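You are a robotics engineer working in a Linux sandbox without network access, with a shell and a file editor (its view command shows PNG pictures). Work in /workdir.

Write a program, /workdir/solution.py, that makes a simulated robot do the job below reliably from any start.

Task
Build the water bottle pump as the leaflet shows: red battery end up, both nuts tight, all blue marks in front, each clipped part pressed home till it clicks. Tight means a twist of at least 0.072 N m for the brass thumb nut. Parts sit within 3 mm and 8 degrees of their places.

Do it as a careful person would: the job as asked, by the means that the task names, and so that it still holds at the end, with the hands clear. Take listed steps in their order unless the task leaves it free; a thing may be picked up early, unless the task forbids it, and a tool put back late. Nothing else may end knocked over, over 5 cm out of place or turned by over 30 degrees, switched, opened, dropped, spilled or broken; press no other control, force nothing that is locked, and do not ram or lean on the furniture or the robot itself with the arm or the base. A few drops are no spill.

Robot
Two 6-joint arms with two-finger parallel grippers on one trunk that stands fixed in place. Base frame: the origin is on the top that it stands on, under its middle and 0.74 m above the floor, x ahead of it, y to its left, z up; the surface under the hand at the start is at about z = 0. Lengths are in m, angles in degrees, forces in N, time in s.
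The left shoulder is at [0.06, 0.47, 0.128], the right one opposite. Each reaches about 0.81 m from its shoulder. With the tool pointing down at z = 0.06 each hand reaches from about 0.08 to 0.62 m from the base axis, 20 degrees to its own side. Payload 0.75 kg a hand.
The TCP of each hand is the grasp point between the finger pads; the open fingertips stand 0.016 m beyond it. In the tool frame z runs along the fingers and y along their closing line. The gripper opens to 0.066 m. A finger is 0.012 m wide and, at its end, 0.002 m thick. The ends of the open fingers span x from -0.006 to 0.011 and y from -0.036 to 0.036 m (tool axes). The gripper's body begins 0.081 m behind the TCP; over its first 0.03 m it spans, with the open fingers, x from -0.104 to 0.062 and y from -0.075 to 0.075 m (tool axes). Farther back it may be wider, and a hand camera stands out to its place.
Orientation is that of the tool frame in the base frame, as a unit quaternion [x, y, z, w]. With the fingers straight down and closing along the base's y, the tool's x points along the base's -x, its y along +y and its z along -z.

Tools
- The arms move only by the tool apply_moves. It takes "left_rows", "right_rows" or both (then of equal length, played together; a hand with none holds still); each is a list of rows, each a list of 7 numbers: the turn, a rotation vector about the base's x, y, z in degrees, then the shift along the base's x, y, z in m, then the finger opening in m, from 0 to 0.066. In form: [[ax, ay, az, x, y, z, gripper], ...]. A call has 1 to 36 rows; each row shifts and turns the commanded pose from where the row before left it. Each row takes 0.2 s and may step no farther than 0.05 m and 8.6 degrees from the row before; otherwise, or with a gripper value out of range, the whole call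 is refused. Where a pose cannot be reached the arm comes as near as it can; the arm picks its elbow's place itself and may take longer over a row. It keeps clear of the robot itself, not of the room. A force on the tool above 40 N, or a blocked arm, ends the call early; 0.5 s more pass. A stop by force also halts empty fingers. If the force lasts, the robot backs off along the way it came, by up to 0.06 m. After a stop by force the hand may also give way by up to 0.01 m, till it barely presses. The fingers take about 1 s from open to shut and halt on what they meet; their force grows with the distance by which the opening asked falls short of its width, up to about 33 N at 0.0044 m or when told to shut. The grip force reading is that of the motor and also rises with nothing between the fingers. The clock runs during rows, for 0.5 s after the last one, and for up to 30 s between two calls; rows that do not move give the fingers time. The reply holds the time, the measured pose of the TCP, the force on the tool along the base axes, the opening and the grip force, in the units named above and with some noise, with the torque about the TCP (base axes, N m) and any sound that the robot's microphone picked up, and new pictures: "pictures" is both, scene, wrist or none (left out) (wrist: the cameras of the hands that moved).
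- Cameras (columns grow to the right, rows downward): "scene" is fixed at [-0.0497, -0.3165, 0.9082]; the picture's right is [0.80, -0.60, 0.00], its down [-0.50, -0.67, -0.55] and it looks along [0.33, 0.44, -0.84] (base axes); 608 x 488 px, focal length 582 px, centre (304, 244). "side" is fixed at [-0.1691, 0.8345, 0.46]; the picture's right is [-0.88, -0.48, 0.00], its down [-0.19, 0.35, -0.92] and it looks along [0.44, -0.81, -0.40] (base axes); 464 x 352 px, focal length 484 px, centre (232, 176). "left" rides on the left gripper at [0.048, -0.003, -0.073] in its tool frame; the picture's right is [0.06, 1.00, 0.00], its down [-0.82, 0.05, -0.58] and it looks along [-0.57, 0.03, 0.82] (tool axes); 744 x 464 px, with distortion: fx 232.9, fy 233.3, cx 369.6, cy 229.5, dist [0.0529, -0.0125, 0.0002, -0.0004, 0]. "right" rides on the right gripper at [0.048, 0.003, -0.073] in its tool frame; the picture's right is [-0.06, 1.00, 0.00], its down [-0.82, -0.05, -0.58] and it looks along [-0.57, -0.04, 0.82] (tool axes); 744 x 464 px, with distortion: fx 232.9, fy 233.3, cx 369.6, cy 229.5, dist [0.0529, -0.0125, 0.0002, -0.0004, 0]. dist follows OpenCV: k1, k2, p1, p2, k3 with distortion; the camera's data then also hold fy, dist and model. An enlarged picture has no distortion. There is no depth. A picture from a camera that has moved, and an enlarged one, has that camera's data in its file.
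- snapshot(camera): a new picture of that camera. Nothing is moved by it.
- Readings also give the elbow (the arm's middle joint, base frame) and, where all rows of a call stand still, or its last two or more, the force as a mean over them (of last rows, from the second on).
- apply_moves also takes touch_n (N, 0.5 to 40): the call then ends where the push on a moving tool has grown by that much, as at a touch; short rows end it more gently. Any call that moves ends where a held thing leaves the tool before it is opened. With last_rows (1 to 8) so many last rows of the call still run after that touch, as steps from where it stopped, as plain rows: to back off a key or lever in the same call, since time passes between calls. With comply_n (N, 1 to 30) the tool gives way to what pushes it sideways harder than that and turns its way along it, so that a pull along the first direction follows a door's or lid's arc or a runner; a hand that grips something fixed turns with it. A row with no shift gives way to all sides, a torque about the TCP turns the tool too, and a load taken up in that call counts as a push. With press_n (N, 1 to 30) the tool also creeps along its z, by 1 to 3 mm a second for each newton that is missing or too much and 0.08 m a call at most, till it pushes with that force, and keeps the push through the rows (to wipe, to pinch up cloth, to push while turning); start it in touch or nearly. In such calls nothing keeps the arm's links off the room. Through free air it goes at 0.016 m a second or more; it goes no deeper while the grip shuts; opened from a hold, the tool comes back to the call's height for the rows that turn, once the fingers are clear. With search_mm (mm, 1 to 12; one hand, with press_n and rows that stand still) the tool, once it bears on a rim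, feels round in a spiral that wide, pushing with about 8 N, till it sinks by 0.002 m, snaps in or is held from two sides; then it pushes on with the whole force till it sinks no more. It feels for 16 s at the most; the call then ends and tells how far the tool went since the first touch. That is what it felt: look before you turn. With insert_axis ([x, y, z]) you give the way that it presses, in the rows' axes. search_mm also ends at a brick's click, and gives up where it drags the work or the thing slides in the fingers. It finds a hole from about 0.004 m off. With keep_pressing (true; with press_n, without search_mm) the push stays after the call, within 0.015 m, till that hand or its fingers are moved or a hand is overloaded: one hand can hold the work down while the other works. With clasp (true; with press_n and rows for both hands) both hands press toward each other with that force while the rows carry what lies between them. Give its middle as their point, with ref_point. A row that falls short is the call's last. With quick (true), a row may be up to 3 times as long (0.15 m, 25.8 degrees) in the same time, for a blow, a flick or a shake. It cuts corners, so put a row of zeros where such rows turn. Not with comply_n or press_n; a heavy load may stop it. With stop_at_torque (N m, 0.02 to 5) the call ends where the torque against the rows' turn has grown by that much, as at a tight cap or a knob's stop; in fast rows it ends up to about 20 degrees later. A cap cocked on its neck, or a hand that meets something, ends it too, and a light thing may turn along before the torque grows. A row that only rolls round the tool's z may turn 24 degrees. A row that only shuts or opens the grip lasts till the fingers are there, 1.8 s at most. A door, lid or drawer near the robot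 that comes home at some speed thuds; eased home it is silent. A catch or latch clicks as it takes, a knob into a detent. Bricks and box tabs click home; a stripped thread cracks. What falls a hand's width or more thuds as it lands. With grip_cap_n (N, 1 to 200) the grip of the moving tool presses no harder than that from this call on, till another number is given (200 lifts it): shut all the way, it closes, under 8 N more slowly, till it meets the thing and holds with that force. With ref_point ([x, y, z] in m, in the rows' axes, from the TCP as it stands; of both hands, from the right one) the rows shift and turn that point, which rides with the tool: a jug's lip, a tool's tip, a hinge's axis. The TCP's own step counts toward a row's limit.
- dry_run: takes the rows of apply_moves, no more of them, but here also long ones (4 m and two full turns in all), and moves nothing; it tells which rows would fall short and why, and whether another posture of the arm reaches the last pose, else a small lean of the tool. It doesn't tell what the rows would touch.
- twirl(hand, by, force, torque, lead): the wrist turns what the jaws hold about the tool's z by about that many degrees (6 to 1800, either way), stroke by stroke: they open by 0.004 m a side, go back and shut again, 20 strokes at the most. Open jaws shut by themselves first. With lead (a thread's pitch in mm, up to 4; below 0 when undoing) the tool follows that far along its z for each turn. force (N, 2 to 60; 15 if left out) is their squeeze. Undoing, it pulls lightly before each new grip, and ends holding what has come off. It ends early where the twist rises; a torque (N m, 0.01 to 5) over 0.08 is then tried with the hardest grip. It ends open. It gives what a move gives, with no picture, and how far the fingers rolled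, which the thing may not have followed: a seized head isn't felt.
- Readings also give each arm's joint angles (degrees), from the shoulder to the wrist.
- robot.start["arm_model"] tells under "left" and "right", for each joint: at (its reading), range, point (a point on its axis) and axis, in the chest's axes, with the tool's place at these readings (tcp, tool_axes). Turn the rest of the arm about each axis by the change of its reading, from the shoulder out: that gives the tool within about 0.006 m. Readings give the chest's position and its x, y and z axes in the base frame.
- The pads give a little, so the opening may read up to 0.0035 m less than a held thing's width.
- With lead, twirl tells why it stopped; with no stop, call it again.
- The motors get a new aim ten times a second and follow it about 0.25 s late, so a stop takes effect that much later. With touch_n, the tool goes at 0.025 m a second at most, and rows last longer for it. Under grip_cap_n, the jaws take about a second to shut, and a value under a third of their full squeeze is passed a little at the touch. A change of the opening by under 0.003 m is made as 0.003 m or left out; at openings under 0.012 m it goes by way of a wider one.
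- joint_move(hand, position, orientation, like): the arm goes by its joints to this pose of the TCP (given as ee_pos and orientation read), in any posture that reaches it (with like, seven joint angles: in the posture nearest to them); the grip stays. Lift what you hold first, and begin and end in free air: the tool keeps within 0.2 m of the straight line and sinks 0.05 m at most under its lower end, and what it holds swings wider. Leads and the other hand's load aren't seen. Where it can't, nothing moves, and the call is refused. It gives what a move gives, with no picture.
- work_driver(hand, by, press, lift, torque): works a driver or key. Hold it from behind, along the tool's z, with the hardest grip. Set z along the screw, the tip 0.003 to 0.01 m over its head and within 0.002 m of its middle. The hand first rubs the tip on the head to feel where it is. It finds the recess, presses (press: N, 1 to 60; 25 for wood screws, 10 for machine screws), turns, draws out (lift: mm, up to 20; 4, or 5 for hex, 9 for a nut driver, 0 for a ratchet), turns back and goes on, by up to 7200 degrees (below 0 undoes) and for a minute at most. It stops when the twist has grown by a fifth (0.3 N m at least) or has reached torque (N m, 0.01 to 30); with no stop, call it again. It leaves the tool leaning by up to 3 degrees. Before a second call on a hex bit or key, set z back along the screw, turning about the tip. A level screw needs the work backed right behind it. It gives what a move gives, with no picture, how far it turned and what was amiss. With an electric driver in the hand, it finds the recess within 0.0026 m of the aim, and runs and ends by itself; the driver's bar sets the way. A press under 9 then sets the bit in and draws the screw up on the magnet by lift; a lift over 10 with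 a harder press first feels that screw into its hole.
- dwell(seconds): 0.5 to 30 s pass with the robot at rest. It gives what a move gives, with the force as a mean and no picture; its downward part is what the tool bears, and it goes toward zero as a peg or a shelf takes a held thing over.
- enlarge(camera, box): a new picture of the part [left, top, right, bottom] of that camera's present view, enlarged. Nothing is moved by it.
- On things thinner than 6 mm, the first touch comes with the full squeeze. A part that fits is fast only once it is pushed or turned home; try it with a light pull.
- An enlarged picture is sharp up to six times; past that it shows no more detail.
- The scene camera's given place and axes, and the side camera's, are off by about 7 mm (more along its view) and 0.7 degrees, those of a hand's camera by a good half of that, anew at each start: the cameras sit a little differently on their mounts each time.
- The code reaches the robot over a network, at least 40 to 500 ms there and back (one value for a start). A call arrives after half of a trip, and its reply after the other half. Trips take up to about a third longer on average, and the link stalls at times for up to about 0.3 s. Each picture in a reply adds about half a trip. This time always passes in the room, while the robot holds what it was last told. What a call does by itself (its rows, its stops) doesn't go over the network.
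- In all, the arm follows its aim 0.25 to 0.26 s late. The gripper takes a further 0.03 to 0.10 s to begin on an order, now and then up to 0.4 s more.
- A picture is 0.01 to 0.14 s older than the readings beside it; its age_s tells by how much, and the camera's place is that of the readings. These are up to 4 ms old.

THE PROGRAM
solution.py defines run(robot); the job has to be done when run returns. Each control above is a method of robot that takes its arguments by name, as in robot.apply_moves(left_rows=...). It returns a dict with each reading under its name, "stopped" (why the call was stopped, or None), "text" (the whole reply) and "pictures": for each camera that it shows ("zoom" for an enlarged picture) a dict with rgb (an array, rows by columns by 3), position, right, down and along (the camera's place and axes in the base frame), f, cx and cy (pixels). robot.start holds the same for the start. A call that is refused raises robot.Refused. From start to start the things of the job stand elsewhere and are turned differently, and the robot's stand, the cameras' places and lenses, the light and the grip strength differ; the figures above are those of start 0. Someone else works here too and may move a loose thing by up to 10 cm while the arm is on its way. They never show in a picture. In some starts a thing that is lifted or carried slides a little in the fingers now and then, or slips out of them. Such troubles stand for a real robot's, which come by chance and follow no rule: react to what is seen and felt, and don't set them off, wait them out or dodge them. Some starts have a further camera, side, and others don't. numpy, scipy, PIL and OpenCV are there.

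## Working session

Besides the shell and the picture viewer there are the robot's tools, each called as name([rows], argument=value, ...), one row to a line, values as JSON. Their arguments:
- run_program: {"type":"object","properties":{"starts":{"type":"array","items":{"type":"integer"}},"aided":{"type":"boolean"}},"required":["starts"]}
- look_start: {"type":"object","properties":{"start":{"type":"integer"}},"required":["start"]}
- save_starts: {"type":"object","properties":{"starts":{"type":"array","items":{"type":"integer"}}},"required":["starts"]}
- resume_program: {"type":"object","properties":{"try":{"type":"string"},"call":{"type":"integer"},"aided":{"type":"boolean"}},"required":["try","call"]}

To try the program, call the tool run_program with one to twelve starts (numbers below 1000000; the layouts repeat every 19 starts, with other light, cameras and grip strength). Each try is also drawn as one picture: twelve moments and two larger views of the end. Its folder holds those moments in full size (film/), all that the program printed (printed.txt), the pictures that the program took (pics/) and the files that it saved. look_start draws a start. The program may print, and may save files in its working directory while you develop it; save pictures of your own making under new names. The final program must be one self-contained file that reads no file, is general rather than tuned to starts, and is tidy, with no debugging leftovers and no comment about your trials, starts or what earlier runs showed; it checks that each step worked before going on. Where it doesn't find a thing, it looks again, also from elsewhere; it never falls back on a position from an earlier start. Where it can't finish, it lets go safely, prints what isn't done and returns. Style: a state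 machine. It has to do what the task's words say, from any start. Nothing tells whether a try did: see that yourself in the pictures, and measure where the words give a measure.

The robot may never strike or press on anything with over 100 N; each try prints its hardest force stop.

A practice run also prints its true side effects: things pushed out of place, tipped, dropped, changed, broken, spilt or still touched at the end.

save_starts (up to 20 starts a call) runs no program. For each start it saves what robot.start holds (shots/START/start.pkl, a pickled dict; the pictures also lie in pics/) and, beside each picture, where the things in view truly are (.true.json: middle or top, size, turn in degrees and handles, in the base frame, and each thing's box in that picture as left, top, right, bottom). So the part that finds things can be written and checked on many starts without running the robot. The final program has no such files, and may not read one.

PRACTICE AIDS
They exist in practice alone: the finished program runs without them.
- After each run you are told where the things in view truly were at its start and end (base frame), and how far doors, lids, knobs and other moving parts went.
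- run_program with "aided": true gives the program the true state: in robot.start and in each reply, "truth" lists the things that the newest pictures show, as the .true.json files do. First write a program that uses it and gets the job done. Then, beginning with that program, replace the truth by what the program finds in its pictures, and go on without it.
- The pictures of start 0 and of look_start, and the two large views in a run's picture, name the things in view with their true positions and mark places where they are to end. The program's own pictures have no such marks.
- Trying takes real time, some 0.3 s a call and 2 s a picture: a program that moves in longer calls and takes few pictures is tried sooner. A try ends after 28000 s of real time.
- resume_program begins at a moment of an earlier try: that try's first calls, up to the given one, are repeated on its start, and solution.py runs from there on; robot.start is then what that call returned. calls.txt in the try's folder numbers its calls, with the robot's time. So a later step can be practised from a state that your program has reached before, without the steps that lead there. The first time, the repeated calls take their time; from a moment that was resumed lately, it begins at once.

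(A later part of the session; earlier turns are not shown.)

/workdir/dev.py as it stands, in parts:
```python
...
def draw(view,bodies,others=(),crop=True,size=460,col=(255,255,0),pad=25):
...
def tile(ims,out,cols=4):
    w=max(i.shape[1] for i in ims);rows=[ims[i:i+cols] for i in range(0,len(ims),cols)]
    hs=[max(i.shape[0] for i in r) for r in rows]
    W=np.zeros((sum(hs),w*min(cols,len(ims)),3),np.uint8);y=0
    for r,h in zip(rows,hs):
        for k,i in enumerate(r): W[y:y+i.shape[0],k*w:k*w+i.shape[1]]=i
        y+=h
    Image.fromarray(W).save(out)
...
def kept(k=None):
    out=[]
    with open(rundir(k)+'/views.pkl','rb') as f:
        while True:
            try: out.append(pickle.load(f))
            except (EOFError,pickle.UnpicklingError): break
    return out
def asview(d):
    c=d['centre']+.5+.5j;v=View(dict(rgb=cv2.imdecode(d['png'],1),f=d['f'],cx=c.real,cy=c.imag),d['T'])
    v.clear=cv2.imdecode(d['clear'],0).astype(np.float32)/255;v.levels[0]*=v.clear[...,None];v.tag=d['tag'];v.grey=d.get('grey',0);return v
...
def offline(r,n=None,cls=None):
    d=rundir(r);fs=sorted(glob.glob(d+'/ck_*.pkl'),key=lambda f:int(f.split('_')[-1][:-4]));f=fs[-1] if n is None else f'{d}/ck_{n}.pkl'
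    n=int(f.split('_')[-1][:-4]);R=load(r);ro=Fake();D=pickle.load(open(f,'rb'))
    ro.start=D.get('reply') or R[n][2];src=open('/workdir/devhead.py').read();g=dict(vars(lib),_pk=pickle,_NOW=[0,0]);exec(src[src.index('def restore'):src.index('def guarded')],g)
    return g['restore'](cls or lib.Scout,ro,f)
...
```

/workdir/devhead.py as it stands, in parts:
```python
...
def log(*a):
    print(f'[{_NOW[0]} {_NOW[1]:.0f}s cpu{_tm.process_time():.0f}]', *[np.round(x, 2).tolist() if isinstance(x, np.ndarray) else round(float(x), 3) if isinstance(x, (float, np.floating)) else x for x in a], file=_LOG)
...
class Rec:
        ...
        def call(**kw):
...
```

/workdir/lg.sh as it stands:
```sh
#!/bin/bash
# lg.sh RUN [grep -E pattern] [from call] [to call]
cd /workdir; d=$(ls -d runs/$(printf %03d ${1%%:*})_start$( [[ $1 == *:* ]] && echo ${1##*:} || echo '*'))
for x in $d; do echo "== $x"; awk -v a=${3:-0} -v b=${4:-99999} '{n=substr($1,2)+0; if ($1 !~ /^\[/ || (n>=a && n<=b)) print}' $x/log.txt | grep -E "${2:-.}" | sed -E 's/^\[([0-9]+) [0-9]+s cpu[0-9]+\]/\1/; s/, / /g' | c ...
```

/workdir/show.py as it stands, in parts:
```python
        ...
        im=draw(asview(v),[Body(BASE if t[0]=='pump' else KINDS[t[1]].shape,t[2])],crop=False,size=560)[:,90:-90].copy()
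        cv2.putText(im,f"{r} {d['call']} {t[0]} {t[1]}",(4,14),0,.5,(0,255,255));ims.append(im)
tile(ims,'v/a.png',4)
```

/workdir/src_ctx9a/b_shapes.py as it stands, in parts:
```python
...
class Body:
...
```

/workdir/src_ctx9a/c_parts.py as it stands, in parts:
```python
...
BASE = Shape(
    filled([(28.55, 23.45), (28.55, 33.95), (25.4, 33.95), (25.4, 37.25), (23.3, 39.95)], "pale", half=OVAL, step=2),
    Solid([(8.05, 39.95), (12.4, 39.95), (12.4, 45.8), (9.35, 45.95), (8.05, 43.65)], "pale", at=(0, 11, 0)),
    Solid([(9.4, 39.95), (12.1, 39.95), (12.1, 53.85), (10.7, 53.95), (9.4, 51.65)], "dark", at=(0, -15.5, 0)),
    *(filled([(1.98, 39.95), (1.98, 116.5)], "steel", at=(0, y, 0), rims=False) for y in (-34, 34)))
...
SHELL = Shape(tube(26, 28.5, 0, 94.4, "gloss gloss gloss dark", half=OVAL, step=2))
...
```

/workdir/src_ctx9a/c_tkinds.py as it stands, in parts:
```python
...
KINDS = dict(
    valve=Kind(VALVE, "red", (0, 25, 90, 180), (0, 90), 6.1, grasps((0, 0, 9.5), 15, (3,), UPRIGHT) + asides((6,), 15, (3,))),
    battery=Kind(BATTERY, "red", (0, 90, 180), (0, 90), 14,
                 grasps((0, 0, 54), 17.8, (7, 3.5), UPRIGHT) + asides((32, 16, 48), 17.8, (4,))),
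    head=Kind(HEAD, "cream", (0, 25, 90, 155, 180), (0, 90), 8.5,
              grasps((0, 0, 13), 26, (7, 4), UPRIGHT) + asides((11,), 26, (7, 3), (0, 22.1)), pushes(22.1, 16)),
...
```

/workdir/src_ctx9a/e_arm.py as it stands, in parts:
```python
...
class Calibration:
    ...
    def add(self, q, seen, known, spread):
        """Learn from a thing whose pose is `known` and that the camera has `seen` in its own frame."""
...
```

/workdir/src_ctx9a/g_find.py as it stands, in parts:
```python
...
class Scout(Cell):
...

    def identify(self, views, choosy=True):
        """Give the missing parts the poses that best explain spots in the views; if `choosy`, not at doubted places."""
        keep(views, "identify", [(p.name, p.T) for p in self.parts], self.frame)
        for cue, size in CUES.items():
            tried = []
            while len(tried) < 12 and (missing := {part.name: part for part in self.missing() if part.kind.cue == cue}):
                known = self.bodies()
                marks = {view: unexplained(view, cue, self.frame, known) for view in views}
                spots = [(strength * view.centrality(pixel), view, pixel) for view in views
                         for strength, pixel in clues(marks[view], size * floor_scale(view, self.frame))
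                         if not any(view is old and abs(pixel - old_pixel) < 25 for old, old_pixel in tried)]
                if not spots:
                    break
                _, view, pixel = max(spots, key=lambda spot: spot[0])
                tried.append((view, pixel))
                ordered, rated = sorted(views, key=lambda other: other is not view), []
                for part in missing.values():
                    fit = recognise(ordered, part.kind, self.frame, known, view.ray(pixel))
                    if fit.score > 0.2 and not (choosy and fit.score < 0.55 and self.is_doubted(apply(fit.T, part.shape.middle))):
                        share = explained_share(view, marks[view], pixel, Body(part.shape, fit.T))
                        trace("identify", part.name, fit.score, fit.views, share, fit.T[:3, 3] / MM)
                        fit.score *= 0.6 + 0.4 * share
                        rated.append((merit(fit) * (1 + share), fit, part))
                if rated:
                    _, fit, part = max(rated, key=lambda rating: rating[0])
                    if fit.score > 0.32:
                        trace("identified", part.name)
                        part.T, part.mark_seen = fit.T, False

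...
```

```bash
cd /workdir && W=150 ./lg.sh 33:47 "" 425 462 | cut -c1-150; W=170 ./lg.sh 33:54 "" 661 737 | grep -v "mark" | cut -c1-170
```

```text
== runs/033_start47
426   approach 24.0 [4.68 -0.31 3.41] [-0.83 0.1 1.02] [2.3 -6.9 0.7]
427 last look nut 0.562 130 [0.04 0.02 0.0 -0.31 -0.52 0.14]
428   approach 15.0 [-0.38 -0.06 -0.82] [-0.69 -0.12 -0.17] [-0.8 1.4 0.8]
429   approach 9.0 [-0.38 0.02 -1.02] [-0.84 -0.18 -0.15] [0.3 -1.6 1.3]
430   approach 4.0 [-0.2 -0.04 -1.23] [-0.84 -0.19 -0.25] [0.8 -0.3 1.5]
431   approach 0.0 [-0.44 0.16 -1.65] [-0.69 -0.12 -0.24] [-0.2 -2.6 2.2]
432 gripped 13.3 14.5 32.6
434 hold nut [1.0 0.98 0.88] 0.541 79 [0.02 0.41 0.02 0.36 -0.12 -0.33] 13.3
434 STATE carrying nut 
434 plan nut 0.148 held l(33,8 t0@-3 x@-0 p0 c0 o3.0)
436   approach 20.5 [1.89 -1.16 3.18] [-0.62 -0.37 0.18] [4.9 -5.7 2.0]
441 gauge nut [1.0 1.1 0.97] 0.595 70 [0.37 -0.34 0.01 -0.11 -1.32 0.28] 13.3
441 pump 0.636 618 [-0.06 0.0 -0.15 -0.01 0.08 0.14] [0.0 0.0 0.71 0.16 -0.69 -0.23]
442   approach 17.5 [1.47 0.72 -1.51] [-0.13 0.08 0.56] [4.1 -4.7 1.3]
443   approach 14.5 [0.86 0.47 -0.11] [-0.25 0.08 0.69] [4.4 -4.8 0.7]
444   approach 11.5 [1.09 0.11 0.29] [-0.36 -0.03 0.69] [4.3 -4.7 1.6]
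445   approach 17.5 [0.24 -0.45 -0.3] [-0.13 0.08 0.56] [-1.8 3.1 -2.7]
446   approach 14.5 [0.14 -0.28 0.4] [-0.13 0.08 0.57] [4.5 -6.4 1.1]
447   approach 11.5 [-0.35 0.38 -0.2] [-0.13 0.08 0.58] [3.6 -4.9 0.2]
448   sink 4.0 [0.19 0.17 7.7] [3.7 -5.4 2.7] 
449   sink 5.399 [0.33 0.13 7.7] [2.3 -2.3 5.0] 
450   sink 6.5 [0.74 -0.11 7.72] [1.2 -1.0 9.8] 
450 sunk nut 0 7.717
451   approach 16.717 [-0.21 0.41 0.89] [-0.6 -0.37 0.69] [-3.6 5.4 -1.1]
452   approach 13.717 [0.02 -0.31 -0.5] [-0.83 -0.48 0.7] [2.4 -2.5 1.2]
453   approach 10.717 [-0.4 0.69 -1.21] [-0.71 -0.37 0.71] [2.0 -3.4 1.7]
454   sink 4.0 [0.43 -0.01 7.61] [2.7 -1.5 6.4] 
455   sink 4.0 [0.6 0.16 7.51] [2.1 -1.0 6.3] 
456   sink 6.5 [0.71 0.44 7.02] [0.9 -0.5 10.4] 
456 sunk nut 1 7.015
462 gauge nut [1.0 1.05 0.86] 0.514 47 [0.81 0.06 -0.14 -0.08 -0.48 0.12] 13.3
462 pump 0.217 624 [0.02 -0.03 0.4 -0.74 0.61 0.12] [0.0 0.0 0.56 0.15 -0.61 0.14]
462 TROUBLE the pump is not where it should be
462 STATE recovering nut 
== runs/033_start54
661 inspect shell 0.712 [0.7 0.43 0.72] [-0.42 -0.05 2.22] [1.0 -0.0 -0.0]
661 STATE taking shell 
661 shove shell 1.383 [-24.86 -110.23 0.0] 0.0 l(48,16 t30@-120 x@60 p99 c0 o7.0)
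663   approach 24.0 [-1.13 -0.67 1.1] [-0.01 -0.09 -0.82] [0.7 0.1 2.1]
664   approach 12.0 [0.7 0.29 -0.18] [-0.19 0.11 0.08] [-5.1 2.4 -0.8]
665   approach 0.0 [-1.26 -0.25 0.03] [-0.15 0.25 0.06] [-5.8 2.7 -0.4]
666   approach 113.0 [2.13 1.77 0.41] [-0.16 -0.02 0.41] [-3.9 2.0 -0.2]
667   approach 94.167 [1.59 -0.09 -0.94] [-0.06 0.2 0.11] [-4.0 3.7 0.8]
668   approach 75.333 [1.34 0.88 0.14] [-0.09 0.18 0.41] [-3.8 2.3 1.2]
669   approach 56.5 [0.46 1.57 -0.18] [-0.15 0.07 0.3] [-5.3 3.9 0.1]
670   approach 37.667 [0.12 0.3 -0.49] [-0.22 -0.0 0.36] [-4.8 3.8 0.0]
671   approach 18.833 [0.06 1.04 -1.1] [-0.28 -0.06 0.42] [-5.9 4.5 -0.4]
672   approach 0.0 [0.39 -0.19 0.01] [-0.3 -0.23 0.53] [-5.2 5.5 0.4]
673 STATE locating shell 
678 inspect shell 0.741 [0.21 0.72 0.72] [-8.28 8.52 0.23] [1.0 0.0 -0.0]
678 STATE taking shell 
678 shove shell 0.84 [-45.21 27.67 0.0] -28.924 r(47,-8 t45@120 x@-10 p128 c0 o7.0)
680   approach 24.0 [0.01 1.75 1.31] [-0.03 -0.06 -0.57] [2.3 0.6 1.5]
681   approach 12.0 [-0.97 -0.13 -0.93] [-0.06 0.5 -0.26] [-6.1 -2.7 0.6]
682   approach 0.0 [0.52 2.02 3.42] [-0.05 -0.11 -0.33] [2.0 2.4 1.0]
683   approach 53.0 [1.17 -1.17 -1.47] [-0.68 0.75 -0.37] [6.1 3.6 -1.9]
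684   approach 35.333 [1.37 -0.5 -0.56] [-0.68 0.74 -0.36] [4.9 3.5 -1.9]
685   approach 17.667 [-0.43 -0.23 0.08] [-0.65 0.7 -0.24] [7.1 3.1 -2.1]
686   approach 0.0 [1.73 -0.4 0.35] [-0.61 0.5 -0.43] [4.4 4.1 -0.9]
687 STATE locating shell 
692 inspect shell 0.622 [0.18 0.52 0.59] [-14.69 2.5 0.39] [1.0 -0.0 -0.0]
692 STATE taking shell 
692 plan shell 2.179 r(40,-5 t60@123 x@-57 p30 c0.12 o7.0) r(30,7 t30@100 x@100 p30 c0.12 o7.0) l(26,6 t0@0 x@10 p0 c0.0 o4.5) l(36,9 t0@0 x@90 p0 c0.0 o3.0)
695   approach 24.0 [0.4 1.85 3.07] [0.26 -0.99 0.06] [1.2 0.5 1.4]
696 last look shell 0.761 240 [-0.01 0.05 -0.0 -0.22 -0.28 -0.18]
697   approach 15.0 [0.64 -0.39 -2.0] [-0.08 0.33 0.01] [-4.3 -3.1 0.7]
698   approach 9.0 [0.51 -0.11 0.02] [-0.44 0.46 -0.22] [1.7 1.4 -0.3]
699   approach 4.0 [-0.6 -0.6 -0.88] [-0.02 -0.02 -0.18] [0.2 -0.2 2.4]
700   approach 0.0 [0.09 -0.94 -1.8] [-0.27 0.16 0.05] [-4.2 -2.9 1.3]
701 gripped 2.2 5.0 33.2
703 hold shell [1.0 2.59 1.21] 0.778 172 [-2.81 0.78 10.0 2.82 -3.92 0.06] 2.2
703 STATE carrying shell 
703 plan shell 1.242 held r(30,7 t28@106 x@111 p28 c0 o7.0) l(26,6 t0@0 x@10 p0 c0.0 o4.5) l(36,9 t0@0 x@90 p0 c0.0 o3.0)
705   approach 12.0 [-1.99 1.17 0.04] [0.4 -0.06 0.27] [1.3 3.2 -0.4]
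706 hold shell [1.0 0.96 0.83] 0.839 170 [-0.46 0.21 -0.56 -0.2 0.96 0.51] 2.2
707   approach 8.0 [-0.53 1.06 -0.13] [0.23 -0.21 0.49] [-3.6 -6.3 -1.1]
708   approach 5.0 [-0.12 0.72 -0.74] [0.26 -0.32 0.31] [2.4 4.2 0.3]
709   approach 2.0 [0.15 -0.82 -2.68] [0.24 -0.11 0.21] [3.2 5.1 0.6]
710   sink 4.0 [3.0 -0.05 -0.73] [0.8 1.7 5.4] 
711   sink 6.5 [3.57 0.8 -0.83] [-3.5 -6.7 2.4] 
713 STATE locating shell 
718 inspect shell 0.745 [0.44 0.74 0.74] [-2.98 -4.17 0.04] [-0.0 -0.0 1.0]
720 STATE taking shell 
720 plan shell 0.207 l(26,6 t0@-75 x@14 p0 c0.0 o4.5) l(36,9 t0@0 x@90 p0 c0.0 o3.0)
722   approach 24.0 [0.09 -0.14 -0.02] [-0.23 0.39 -1.08] [0.1 -0.8 1.1]
723 last look shell 0.765 344 [0.02 0.02 0.0 -0.2 -0.04 -0.01]
724   approach 15.0 [1.8 1.12 1.05] [-0.0 -0.29 0.11] [0.9 -0.3 1.5]
725   approach 9.0 [0.45 0.33 0.66] [-0.02 -0.28 0.29] [-0.1 -0.1 1.7]
726   approach 4.0 [-1.61 -0.78 0.73] [-0.04 -0.16 0.14] [0.0 -0.7 1.7]
727   approach 0.0 [-1.36 -0.56 -1.06] [-0.05 -0.14 0.1] [0.5 -1.4 1.9]
728 gripped 56.2 57.0 33.1
730 hold shell [1.0 0.96 0.83] 0.807 272 [-0.43 -0.22 0.16 -0.21 0.73 -0.36] 56.2
730 STATE carrying shell 
730 plan shell 0.053 held l(36,9 t1@144 x@90 p1 c0 o3.0)
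732   approach 97.0 [-2.02 -1.96 0.05] [0.13 -0.23 -0.74] [5.1 -8.3 2.2]
737 gauge shell [1.0 0.96 0.83] 0.732 321 [-0.19 0.09 -0.97 0.43 -0.55 -0.55] 56.2
737 pump 0.208 551 [0.03 -0.03 0.35 -1.0 -1.99 -0.07] [0.0 0.0 -0.62 0.01 0.18 0.03]
737 TROUBLE the pump is not where it should be
737 STATE recovering shell 
```

```bash
cd /workdir && export OMP_NUM_THREADS=1 OPENBLAS_NUM_THREADS=1 && cat > sh2.py <<'EOF'
from dev import *
# sh2.py RUN:start@call,call[/tag] ...
ims=[]
for a in sys.argv[1:]:
    r,rest=a.split('@');calls,_,tags=rest.partition('/');calls=[int(x) for x in calls.split(',')]
    for d in kept(r):
        t=d['tag']
        if d['call'] in calls and t[0]!='identify' and (not tags or t[0] in tags):
            for v in d['views']:
                im=draw(asview(v),[Body(BASE if t[0]=='pump' else KINDS[t[1]].shape,t[2])],crop=False,size=540)[:,85:-85].copy()
                cv2.putText(im,f"{r} {d['call']} {t[0]}",(4,14),0,.5,(0,255,255));ims.append(im)
tile(ims,'v/a.png',4)
EOF
python3 sh2.py 33:47@441,462/pump 33:54@678,692/inspect 33:54@737/pump;  W=150 ./lg.sh 33:56 "mark|inspect|last|TROUB|plan" 630 675
```

```text
== runs/033_start56
640 inspect shell 0.636 [0.64 0.64 0.64] [1.62 -0.16 0.26] [-0.0 0.0 1.0]
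642 mark 0.0 0.702
642 mark 1.0 0.702
642 plan shell 3.158 l(15,6 t45@-127 x@53 p135 c0.0 o4.5) l(30,16 t45@-90 x@-90 p135 c0.0 o4.5) r(30,8 t60@90 x@90 p30 c0.0 o4.5) r(35,4 t30@89 x@-91 
646 last look shell 0.097 204 [0.14 0.05 -0.12 0.75 -0.15 -0.95]
646 TROUBLE the shell has been moved
653 inspect shell 0.576 [0.07 0.58 0.16] [-18.73 -61.64 -0.23] [0.0 0.0 1.0]
659 inspect shell 0.482 [0.49 0.49 0.48] [-0.1 -0.01 0.63] [-0.0 0.0 1.0]
662 mark 0.0 -0.214
662 mark 0.0 -0.214
662 mark 0.0 0.465
662 mark 0.0 0.465
666 mark 0.0 0.071
666 mark 0.0 0.071
669 mark 0.0 0.491
669 mark 0.0 0.491
671 mark 0.0 -0.215
671 mark 0.0 -0.215
673 mark 0.0 0.526
673 mark 0.0 0.526
673 TROUBLE the shell's blue mark is not to be seen
```

View /workdir/v/a.png

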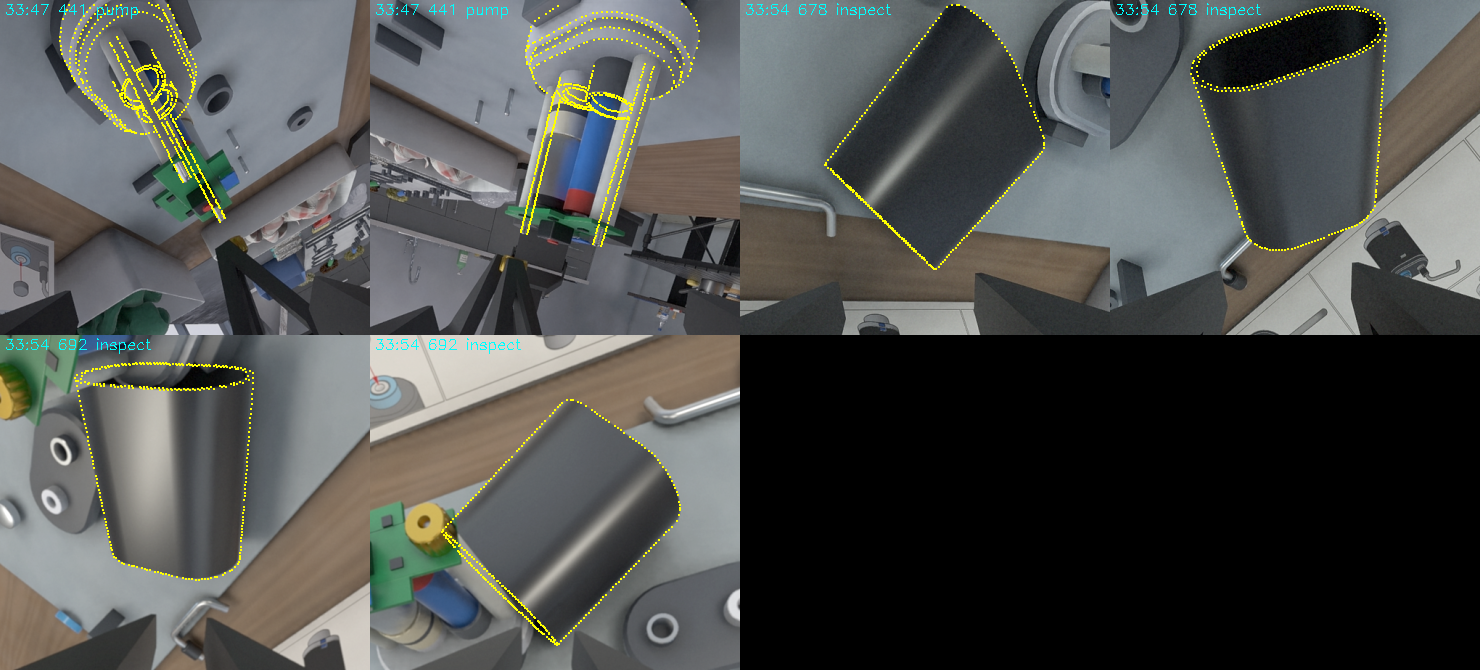

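```bash
cd /workdir && export OMP_NUM_THREADS=1 OPENBLAS_NUM_THREADS=1 && python3 - <<'EOF'
from dev import *
ims=[]
for r,ck,calls in (('33:47',434,(462,)),('33:54',730,(737,))):
    c=offline(r,ck,lib.Job)
    for d in kept(r):
        if d['call'] in calls and d['tag'][0]=='gauge':
            for v in d['views'][:2]:
                im=draw(asview(v),[c.base],crop=False,size=540)[:,85:-85].copy();cv2.putText(im,f"{r} {d['call']}",(4,14),0,.5,(0,255,255));ims.append(im)
seen=set()
for d in kept('33:56'):
    t=d['tag']
    if d['call'] in(659,662,666,669,671,673) and t[0] in('mark','inspect'):
        for v in d['views']:
            k=tuple(v['T'][:3,3].round(4))
            if k in seen: continue
            seen.add(k);im=draw(asview(v),[Body(SHELL,t[2])],crop=False,size=540)[:,85:-85].copy();cv2.putText(im,f"56 {d['call']} {t[0]}",(4,14),0,.5,(0,255,255));ims.append(im)
tile(ims,'v/a.png',4)
EOF
```

```text
(no output)
```

View /workdir/v/a.png

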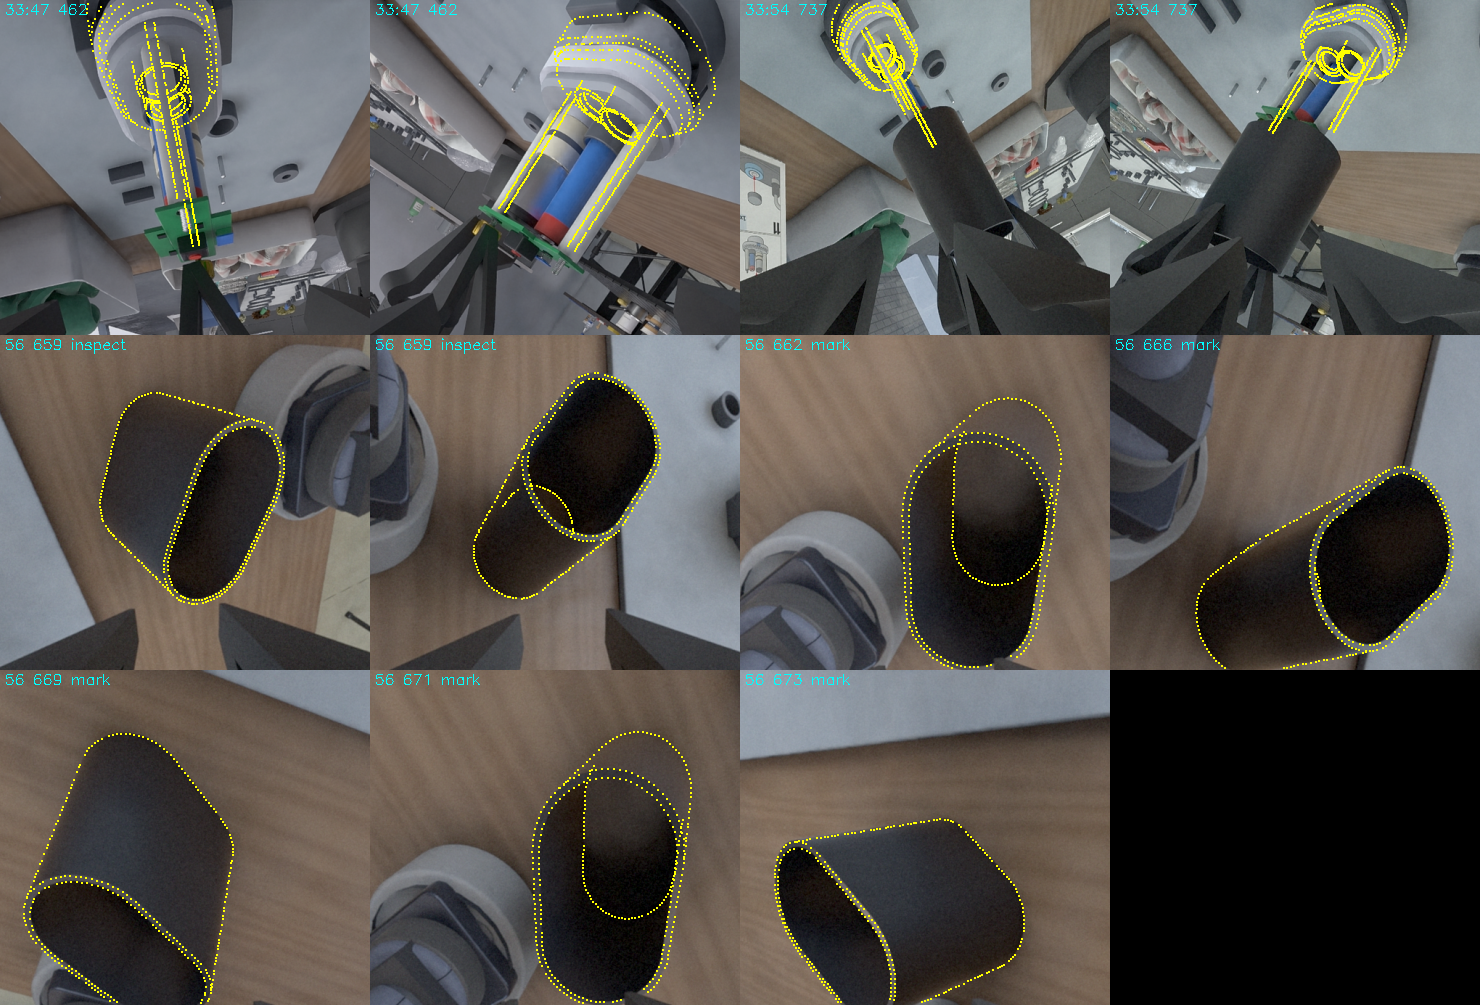

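```bash
cd /workdir && python3 - <<'EOF'
import glob,re
for d in sorted(glob.glob('runs/03[23]*')):
    o=[];L=open(d+'/log.txt').read().splitlines();on=False;first=None
    for l in L:
        if 'gauge nut' in l:
            a=re.findall(r'\[[^\]]*\]',l);t=eval(a[-1]);o.append(f"G({t[3]:.1f} {t[4]:.1f} {t[5]:.1f})")
        if 'approach' in l: first=None
        if ' sink ' in l and first is None: first=eval(re.findall(r'\[[^\]]*\]',l)[1])
        if 'sunk nut' in l: o.append(f"[{first[0]:.1f} {first[1]:.1f}]{float(l.split()[-1]):.1f}")
        if 'RESULT nut' in l: t=eval(re.findall(r'\[[^\]]*\]',l)[-1]);o.append(f'R{t[5]:.1f} |')
    print(d[5:8],d[-2:],*o)
EOF
```

```text
032 31 G(-0.6 -0.2 0.4) [0.2 -0.7]4.1 R4.0 | G(-0.8 -0.2 -0.0) [-0.5 0.0]4.1 R3.9 |
032 32 G(1.2 -0.4 -0.6) [0.3 -0.4]3.7 R4.3 | G(-1.6 -0.1 0.3) [0.1 0.7]3.9 R4.0 |
032 33 G(-0.9 -0.2 -0.6) [0.1 -0.7]4.1 R4.1 | G(0.3 -1.1 -0.3) [-0.5 0.8]4.3 R4.0 |
032 34 G(1.0 0.4 0.6) [0.6 -0.1]7.5 [-0.0 0.4]3.4 R3.9 | G(-1.1 0.3 -0.3) [0.0 0.2]4.1 R4.4 |
032 35 G(-1.0 0.3 0.2) [0.5 -0.3]3.9 R4.2 | G(-1.2 0.3 0.2) [0.3 -0.4]3.7 R4.3 |
032 36 G(-0.6 -0.1 -0.3) [0.3 0.1]4.8 R4.2 | G(-1.4 0.3 0.1) [-0.7 -0.5]3.7 R4.5 | R1.3 |
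032 37 G(-0.7 0.2 -0.4) [-0.1 0.2]4.2 R3.9 | G(-0.4 0.9 0.1) [0.4 0.1]3.7 R4.5 | R0.8 |
032 41 G(-0.6 0.5 0.2) [-0.1 0.4]4.1 R4.0 | G(-0.8 1.1 0.7) [0.7 -0.3]3.7 R4.2 |
032 42 G(-0.6 -0.1 0.1) [0.0 -0.2]4.5 R3.8 | G(-1.2 -0.0 -0.3) [-0.1 0.0]4.2 R4.0 |
032 44 G(-0.9 -0.4 -0.2) [0.4 0.4]4.4 R4.2 | G(-1.0 -0.1 -0.2) [0.3 0.2]4.1 R4.5 |
032 46 G(-0.8 0.6 0.2) [-0.0 0.8]4.4 R3.6 | G(-0.8 0.7 1.1) [0.3 0.3]3.5 R3.5 |
032 49 G(-1.1 -0.5 -0.7) [0.6 -0.5]3.8 R4.2 | G(-0.9 0.2 -0.6) [-0.4 -0.0]3.6 R4.6 |
033 38 G(-1.2 -0.3 -0.2) [0.1 0.6]5.2 R4.4 | G(-0.9 -0.8 -0.6) [0.5 -1.1]8.8 [0.3 -1.7]8.8 G(0.1 -0.3 -0.0) [-0.4 0.3]9.1 [0.2 -1.1]8.8 [0.1 -0.3]5.1 R4.2 |
033 39 G(-2.2 -0.5 0.7) [0.1 -0.7]4.2 R3.9 | G(0.1 1.6 -0.6) [0.7 -0.8]8.6 [-0.0 -0.2]8.3 G(-0.5 -1.1 -0.2) [0.1 -0.5]8.8 [0.4 -0.0]4.9 R4.4 |
033 40 G(-0.5 -0.6 0.4) [0.1 -0.3]3.8 R4.3 | G(-2.2 -0.1 -0.1) [0.2 -0.0]3.5 R4.5 |
033 43 G(-0.5 -0.3 0.6) [-0.1 0.0]4.4 R3.8 | G(-0.5 0.6 0.8) [0.3 0.5]3.1 R4.0 |
033 45 G(0.6 -0.0 0.9) [0.0 -0.5]3.2 R4.0 | G(-0.7 0.6 -0.5) [0.1 -0.4]4.3 R4.1 |
033 47 G(-0.1 -1.3 0.3) [0.2 0.2]7.7 [0.4 -0.0]7.0 G(-0.1 -0.5 0.1) G(-0.4 0.2 0.3) G(0.3 -0.0 -0.2) G(-0.4 0.8 0.7) G(-0.1 -0.1 -0.6) G(-1.7 -0.2 -0.2) G(1.5 -0.8 -0.7) G(-0.5 -0.1 1.2)
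033 48 G(-0.9 -0.2 0.7) [-0.2 -0.2]4.1 R4.0 | G(-0.1 -0.2 0.1) [-0.1 -0.2]3.8 R4.4 |
033 50 G(0.0 0.5 -0.2) [-0.1 -0.1]4.1 R4.1 | G(0.3 -0.6 0.3) [1.0 0.1]4.0 R3.4 |
033 54 G(-0.7 -0.6 0.1) [-1.1 0.2]4.1 R4.2 | G(-0.6 -0.1 1.7) [0.1 -0.3]4.1 R3.9 |
033 56 G(-0.6 0.3 0.5) [0.1 -0.2]4.9 R3.8 | G(-1.4 -0.9 -0.2) [0.0 -0.5]7.7 [0.1 0.3]4.4 R4.7 |
033 60 G(0.6 1.2 0.3) [0.2 -0.3]7.6 [0.1 -0.1]7.6 G(-1.6 -0.4 -0.0) [-0.3 -0.0]4.2 R3.8 | G(-0.4 0.2 0.2) [-0.5 0.3]3.6 R4.1 |
033 63 G(-0.4 -0.4 1.1) [-0.1 0.2]3.7 R4.0 | G(-0.7 -0.7 0.3) G(-1.5 -0.4 0.5) [-0.3 -0.3]7.1 [0.3 0.3]6.8 G(0.8 0.6 -0.2) [0.3 0.1]7.6 [0.1 0.2]7.6 [0.1 -0.0]4.0 R4.5 |
```

```bash
cd /workdir && wc -l src/*.py && cat src/j_fit.py
```

```text
   153 src/a_geom.py
   219 src/b_shapes.py
    47 src/c_parts.py
   119 src/c_tkinds.py
   284 src/d_vision.py
   287 src/e_arm.py
   202 src/f_cell.py
   288 src/g_find.py
   242 src/h_plan.py
   138 src/i_handle.py
   176 src/j_fit.py
   163 src/k_job.py
  2318 total


# ---------------------------------------------------------------------------
# Fitting: putting a part into its seat, clipping it in or screwing it down
# ---------------------------------------------------------------------------

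PROBES = [np.zeros(3)] * 2 + [rot(EZ * 2.4 * k) @ EX * (1 + 0.1 * k) * MM for k in range(7)]
THREAD, PITCH, TIGHT = 4.2 * MM, 0.7 * MM, 0.072
STROKE, WEIGHING = 336 * DEG, 4.5 * MM
FREE_STROKES = int(THREAD / PITCH * 2 * np.pi / STROKE)
SPOUT_YAWS = [way * 5 * k ** 1.3 for k in range(9) for way in (1, -1)][1:]
GRIP_PUSHES, FIRM_PUSHES = (6, 11, 16), (8, 14, 20, 25, 30, 34)


class Fitter(Handler):
    def seat(self, part):
        return self.base.T @ part.seat

    def pump_views(self, arm, body, steep=False):
        """Views of the pump together with a body on or over it."""
        low, high = apply(self.base.T, BASE.low[2] * EZ), apply(body.T, [*body.shape.middle[:2], body.shape.high[2]])
        return self.close_ups(arm, body, (low + high) / 2, np.hypot(norm(high - low) / 2, 0.05), steep)

    def measure_pump(self, views, part, screens):
        """Find where the base has got to in its nest, by itself and by the parts that are clipped to it."""
        fitted = [other for other in self.parts if other.fitted]
        firm = [self.base, *(other for other in fitted if other.kind.pushes and other.name != "spout")]
        level = self.base.T @ shift(z=part.seat[2, 3] + (self.frame - self.base.T)[2, 3])
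        fit = fit_bodies(views, firm, level, spread_of([0.1, 0.1, 1], [1, 1, 0.15]), 3 * MM,
                         [body for body in screens if body not in firm])
        trace("pump", fit.score, fit.count, twist_between(level, fit.T) / UNITS, twist_between(self.frame, self.base.T) / UNITS)
        if fit.score < 0.25:
            raise Trouble("the pump is not where it should be")
        self.base.T = pose(rot(EZ * rotvec(fit.T)[2]), fit.T[:3, 3]) @ shift(z=-part.seat[2, 3])
        for other in fitted:
            other.T = self.seat(other)
        keep(views, "pump", part.name, self.base.T)

    def gauge(self, arm):
        """Measure the pump and the part that an arm holds over it, with the help of the other hand's camera."""
        views = self.pump_views(self.other(arm), arm.load)
        self.measure_hold(arm, views)
        self.measure_pump(views, arm.part, [arm.load, *self.screens(self.other(arm), [])])

    def line_up(self, arm, seat, height):
        """Bring the held part exactly over a pose, a little above the height where it would first touch."""
        goal, point = seat @ inv(arm.hold), arm.hold[:3, 3]
        if arm.joints(np.array([goal, shift(z=(height + 9) * MM) @ goal]))[1].min() < 0:
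            raise Trouble(f"the {arm.part.name} is held so that its seat is out of reach")
        for _ in range(4):
            arm.approach(goal, -EZ, height + np.array([9, 6, 3]), point)
            if norm((arm.load.T - seat)[:2, 3]) < 0.8 * MM:
                break

    def insert(self, touch):
        """Put the held part into its seat; where it catches, lift it and try again a little aside."""
        arm, part = touch.arm, touch.arm.part
        entry, spin = part.kind.entry, inv(self.seat(part)) @ touch.T
        bottom = 3 * MM + THREAD * (part.name == "nut") * 0.85
        self.close_in(arm, touch.tool, -EZ, (entry + 18) * MM, (entry + 12) * MM)
        height = entry * MM
        for attempt, probe in enumerate(PROBES):
            if attempt in (0, 2, 6) and height > (entry - 4) * MM:
                if attempt:
                    arm.slide(0.012 * EZ, free=False)
                self.gauge(arm)
            seat = shift(*probe) @ self.seat(part) @ spin
            self.line_up(arm, seat, min(height / MM, entry))
            arm.heard = ""
            height = self.sink(arm, arm.hold[:3, 3], seat[:3, 3])
            trace("sunk", part.name, attempt, height / MM)
            fingers_land = height < (entry - 1.5) * MM and self.obstacles([part]).hand_gap(arm.T, arm.width) < 0.3 * MM
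            if height < bottom + 1.5 * MM * fingers_land or arm.clicked:
                return
        self.back_off(arm, EZ, (entry + 15) * MM - height)
        raise Trouble(f"the {part.name} does not go into its seat")

    def press(self, arm, T, forces):
        """Push harder and harder till a clip is heard."""
        for force in forces:
            if not arm.clicked:
                arm.bear_down(T, force)
                trace("  press", force, (apply(arm.T, FINGERTIP) - apply(T, FINGERTIP)) / MM, arm.force, arm.heard)
        arm.relax()

    def reach_for(self, part, choices, margin, height):
        """Bring the better placed hand to a height over a seated part, as in one of some grasps; tell arm and pose."""
        spins = SPINS if part.kind.round else SPINS[:1]
        tools = np.array([self.seat(part) @ spin @ grasp.T for spin in spins for grasp in choices])
        obstacles, opening = self.obstacles([part]), choices[0].width + 2 * margin
        crowding = [np.exp(-obstacles.hand_gap(T, opening, 3 * MM) / MM) for T in tools]
        costs = {arm: posture_costs(arm, tools) + 5 * tilts(tools) ** 2 + crowding for arm in self.arms}
        arm = min(self.arms, key=lambda arm: costs[arm].min())
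        tool, arm.opening, arm.heard = tools[costs[arm].argmin()], opening, ""
        self.close_in(arm, tool, -EZ, 0.028, 0.02)
        arm.approach(tool, -EZ, np.linspace(14, height / MM, 3))
        return arm, tool

    def push_home(self, part):
        """Press a part into its clip with the fingertips; tell whether it clicked."""
        arm, tool = self.reach_for(part, part.kind.pushes, 0, 5 * MM)
        self.sink(arm, FINGERTIP, apply(tool, FINGERTIP))
        self.press(arm, tool, FIRM_PUSHES)
        self.back_off(arm, EZ, 0.02)
        return arm.clicked

    def square_up(self, part):
        """Take hold of the spout, which swivels in its seat till it is clipped in, and turn its arm the right way."""
        askew = twist_between(self.seat(part), part.T)[2]
        choices = [replace(grasp, T=turn(EZ, askew / DEG) @ grasp.T) for grasp in part.kind.pushes]
        arm, _ = self.reach_for(part, choices, 7 * MM, 0)
        arm.grip(0)
        arm.roll_to(arm.aim[5] + askew, rows=4)
        arm.part, arm.grasp, arm.hold = part, choices[0], inv(arm.T) @ self.seat(part)

    def wind_back(self, arm, place):
        """Roll the open fingers back round a nut, and once more if they are not centred on its place by then."""
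        for attempt in range(6):
            if attempt:
                arm.queue([np.r_[arm.aim[:5], 0]])
            arm.roll_to(-STROKE / 2)
            miss = place - apply(arm.T, FINGERTIP * EZ)
            trace("  centre", -miss / MM, tilts(arm.T) * 45, arm.force)
            if norm(miss[:2]) > 8 * MM:
                break
            arm.nudge(miss * [0.6, 0.6, 0.45])
            if norm(miss * [1, 1, 0.6]) < (1.7 + 0.15 * attempt) * MM:
                return
        raise Trouble("the fingers do not get round the nut")

    def screw_down(self, part):
        """Run a nut down its thread in whole strokes of the wrist, and then tighten it; tell whether it is tight."""
        arm, tool = self.reach_for(part, part.kind.grasps[:1], 4.5 * MM, 5 * MM)
        opening, place = arm.opening, apply(tool, FINGERTIP * EZ) + 2.5 * MM * EZ
        drags, tight, gripped = [], False, True
        while gripped and not tight and len(drags) < 3 * FREE_STROKES:
            self.wind_back(arm, place)
            drags.append(-arm.torque[2])
            arm.grip(0)
            arm.nudge(-WEIGHING * EZ)
            if part.strokes < FREE_STROKES:
                arm.roll_to(STROKE / 2, stop_at_torque=2.5 * TIGHT)
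            else:
                tight = self.tighten(arm, np.median(drags))
            part.strokes, gripped = part.strokes + 1, arm.width > 9 * MM
            trace("  stroke", arm.q[5] / DEG, (apply(arm.T, FINGERTIP * EZ) - place) / MM, arm.force, arm.torque, arm.width / MM, arm.heard)
            arm.nudge(WEIGHING * EZ)
            arm.grip(opening)
        self.back_off(arm, EZ, 0.025)
        return tight and gripped

    def tighten(self, arm, drag):
        """Roll on step by step till the twist beyond the wrist's own drag is surely over what is asked, for all its noise."""
        excess = 0
        while excess < 2 * TIGHT and arm.aim[5] < STROKE / 2:
            arm.roll_to(min(arm.aim[5] + 14 * DEG, STROKE / 2))
            excess = max(0, excess + arm.torque[2] - drag - 1.3 * TIGHT)
            trace("  tighten", arm.q[5] / DEG, arm.torque[2], drag, arm.width / MM)
        return excess >= 2 * TIGHT

    def examine(self, part):
        """Look how a part sits in the pump; tell whether it is in its seat, but for what fastening it will make up."""
        arm, body = self.arms[1], Body(part.shape, self.seat(part))
        views, screens = self.pump_views(arm, body, steep=part.name == "spout"), self.screens(arm, [part])
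        self.measure_pump(views, part, [body, *screens])
        start = shift(z=THREAD * (part.name == "nut")) @ self.seat(part)
        fits = {yaw: fit_part(views, part.shape, start @ turn(EZ, yaw), spread_of(3, [1.5, 1.5, 3]), 5 * MM, screens, guesses=4)
                for yaw in (SPOUT_YAWS if part.name == "spout" else (0,))}
        fit = fits[max(fits, key=lambda yaw: fits[yaw].score * fits[yaw].count ** 0.7 * (300 - abs(yaw)))]
        offset = twist_between(self.seat(part), fit.T)
        trace("RESULT", part.name, fit.score, offset / UNITS)
        keep(views, "result", part.name, fit.T)
        if fit.score < 0.2:
            return False
        part.T = fit.T
        return norm(offset[3:5]) < 3 * MM and offset[5] < (8 if part.name == "nut" or part.kind.pushes else 2.5) * MM
```

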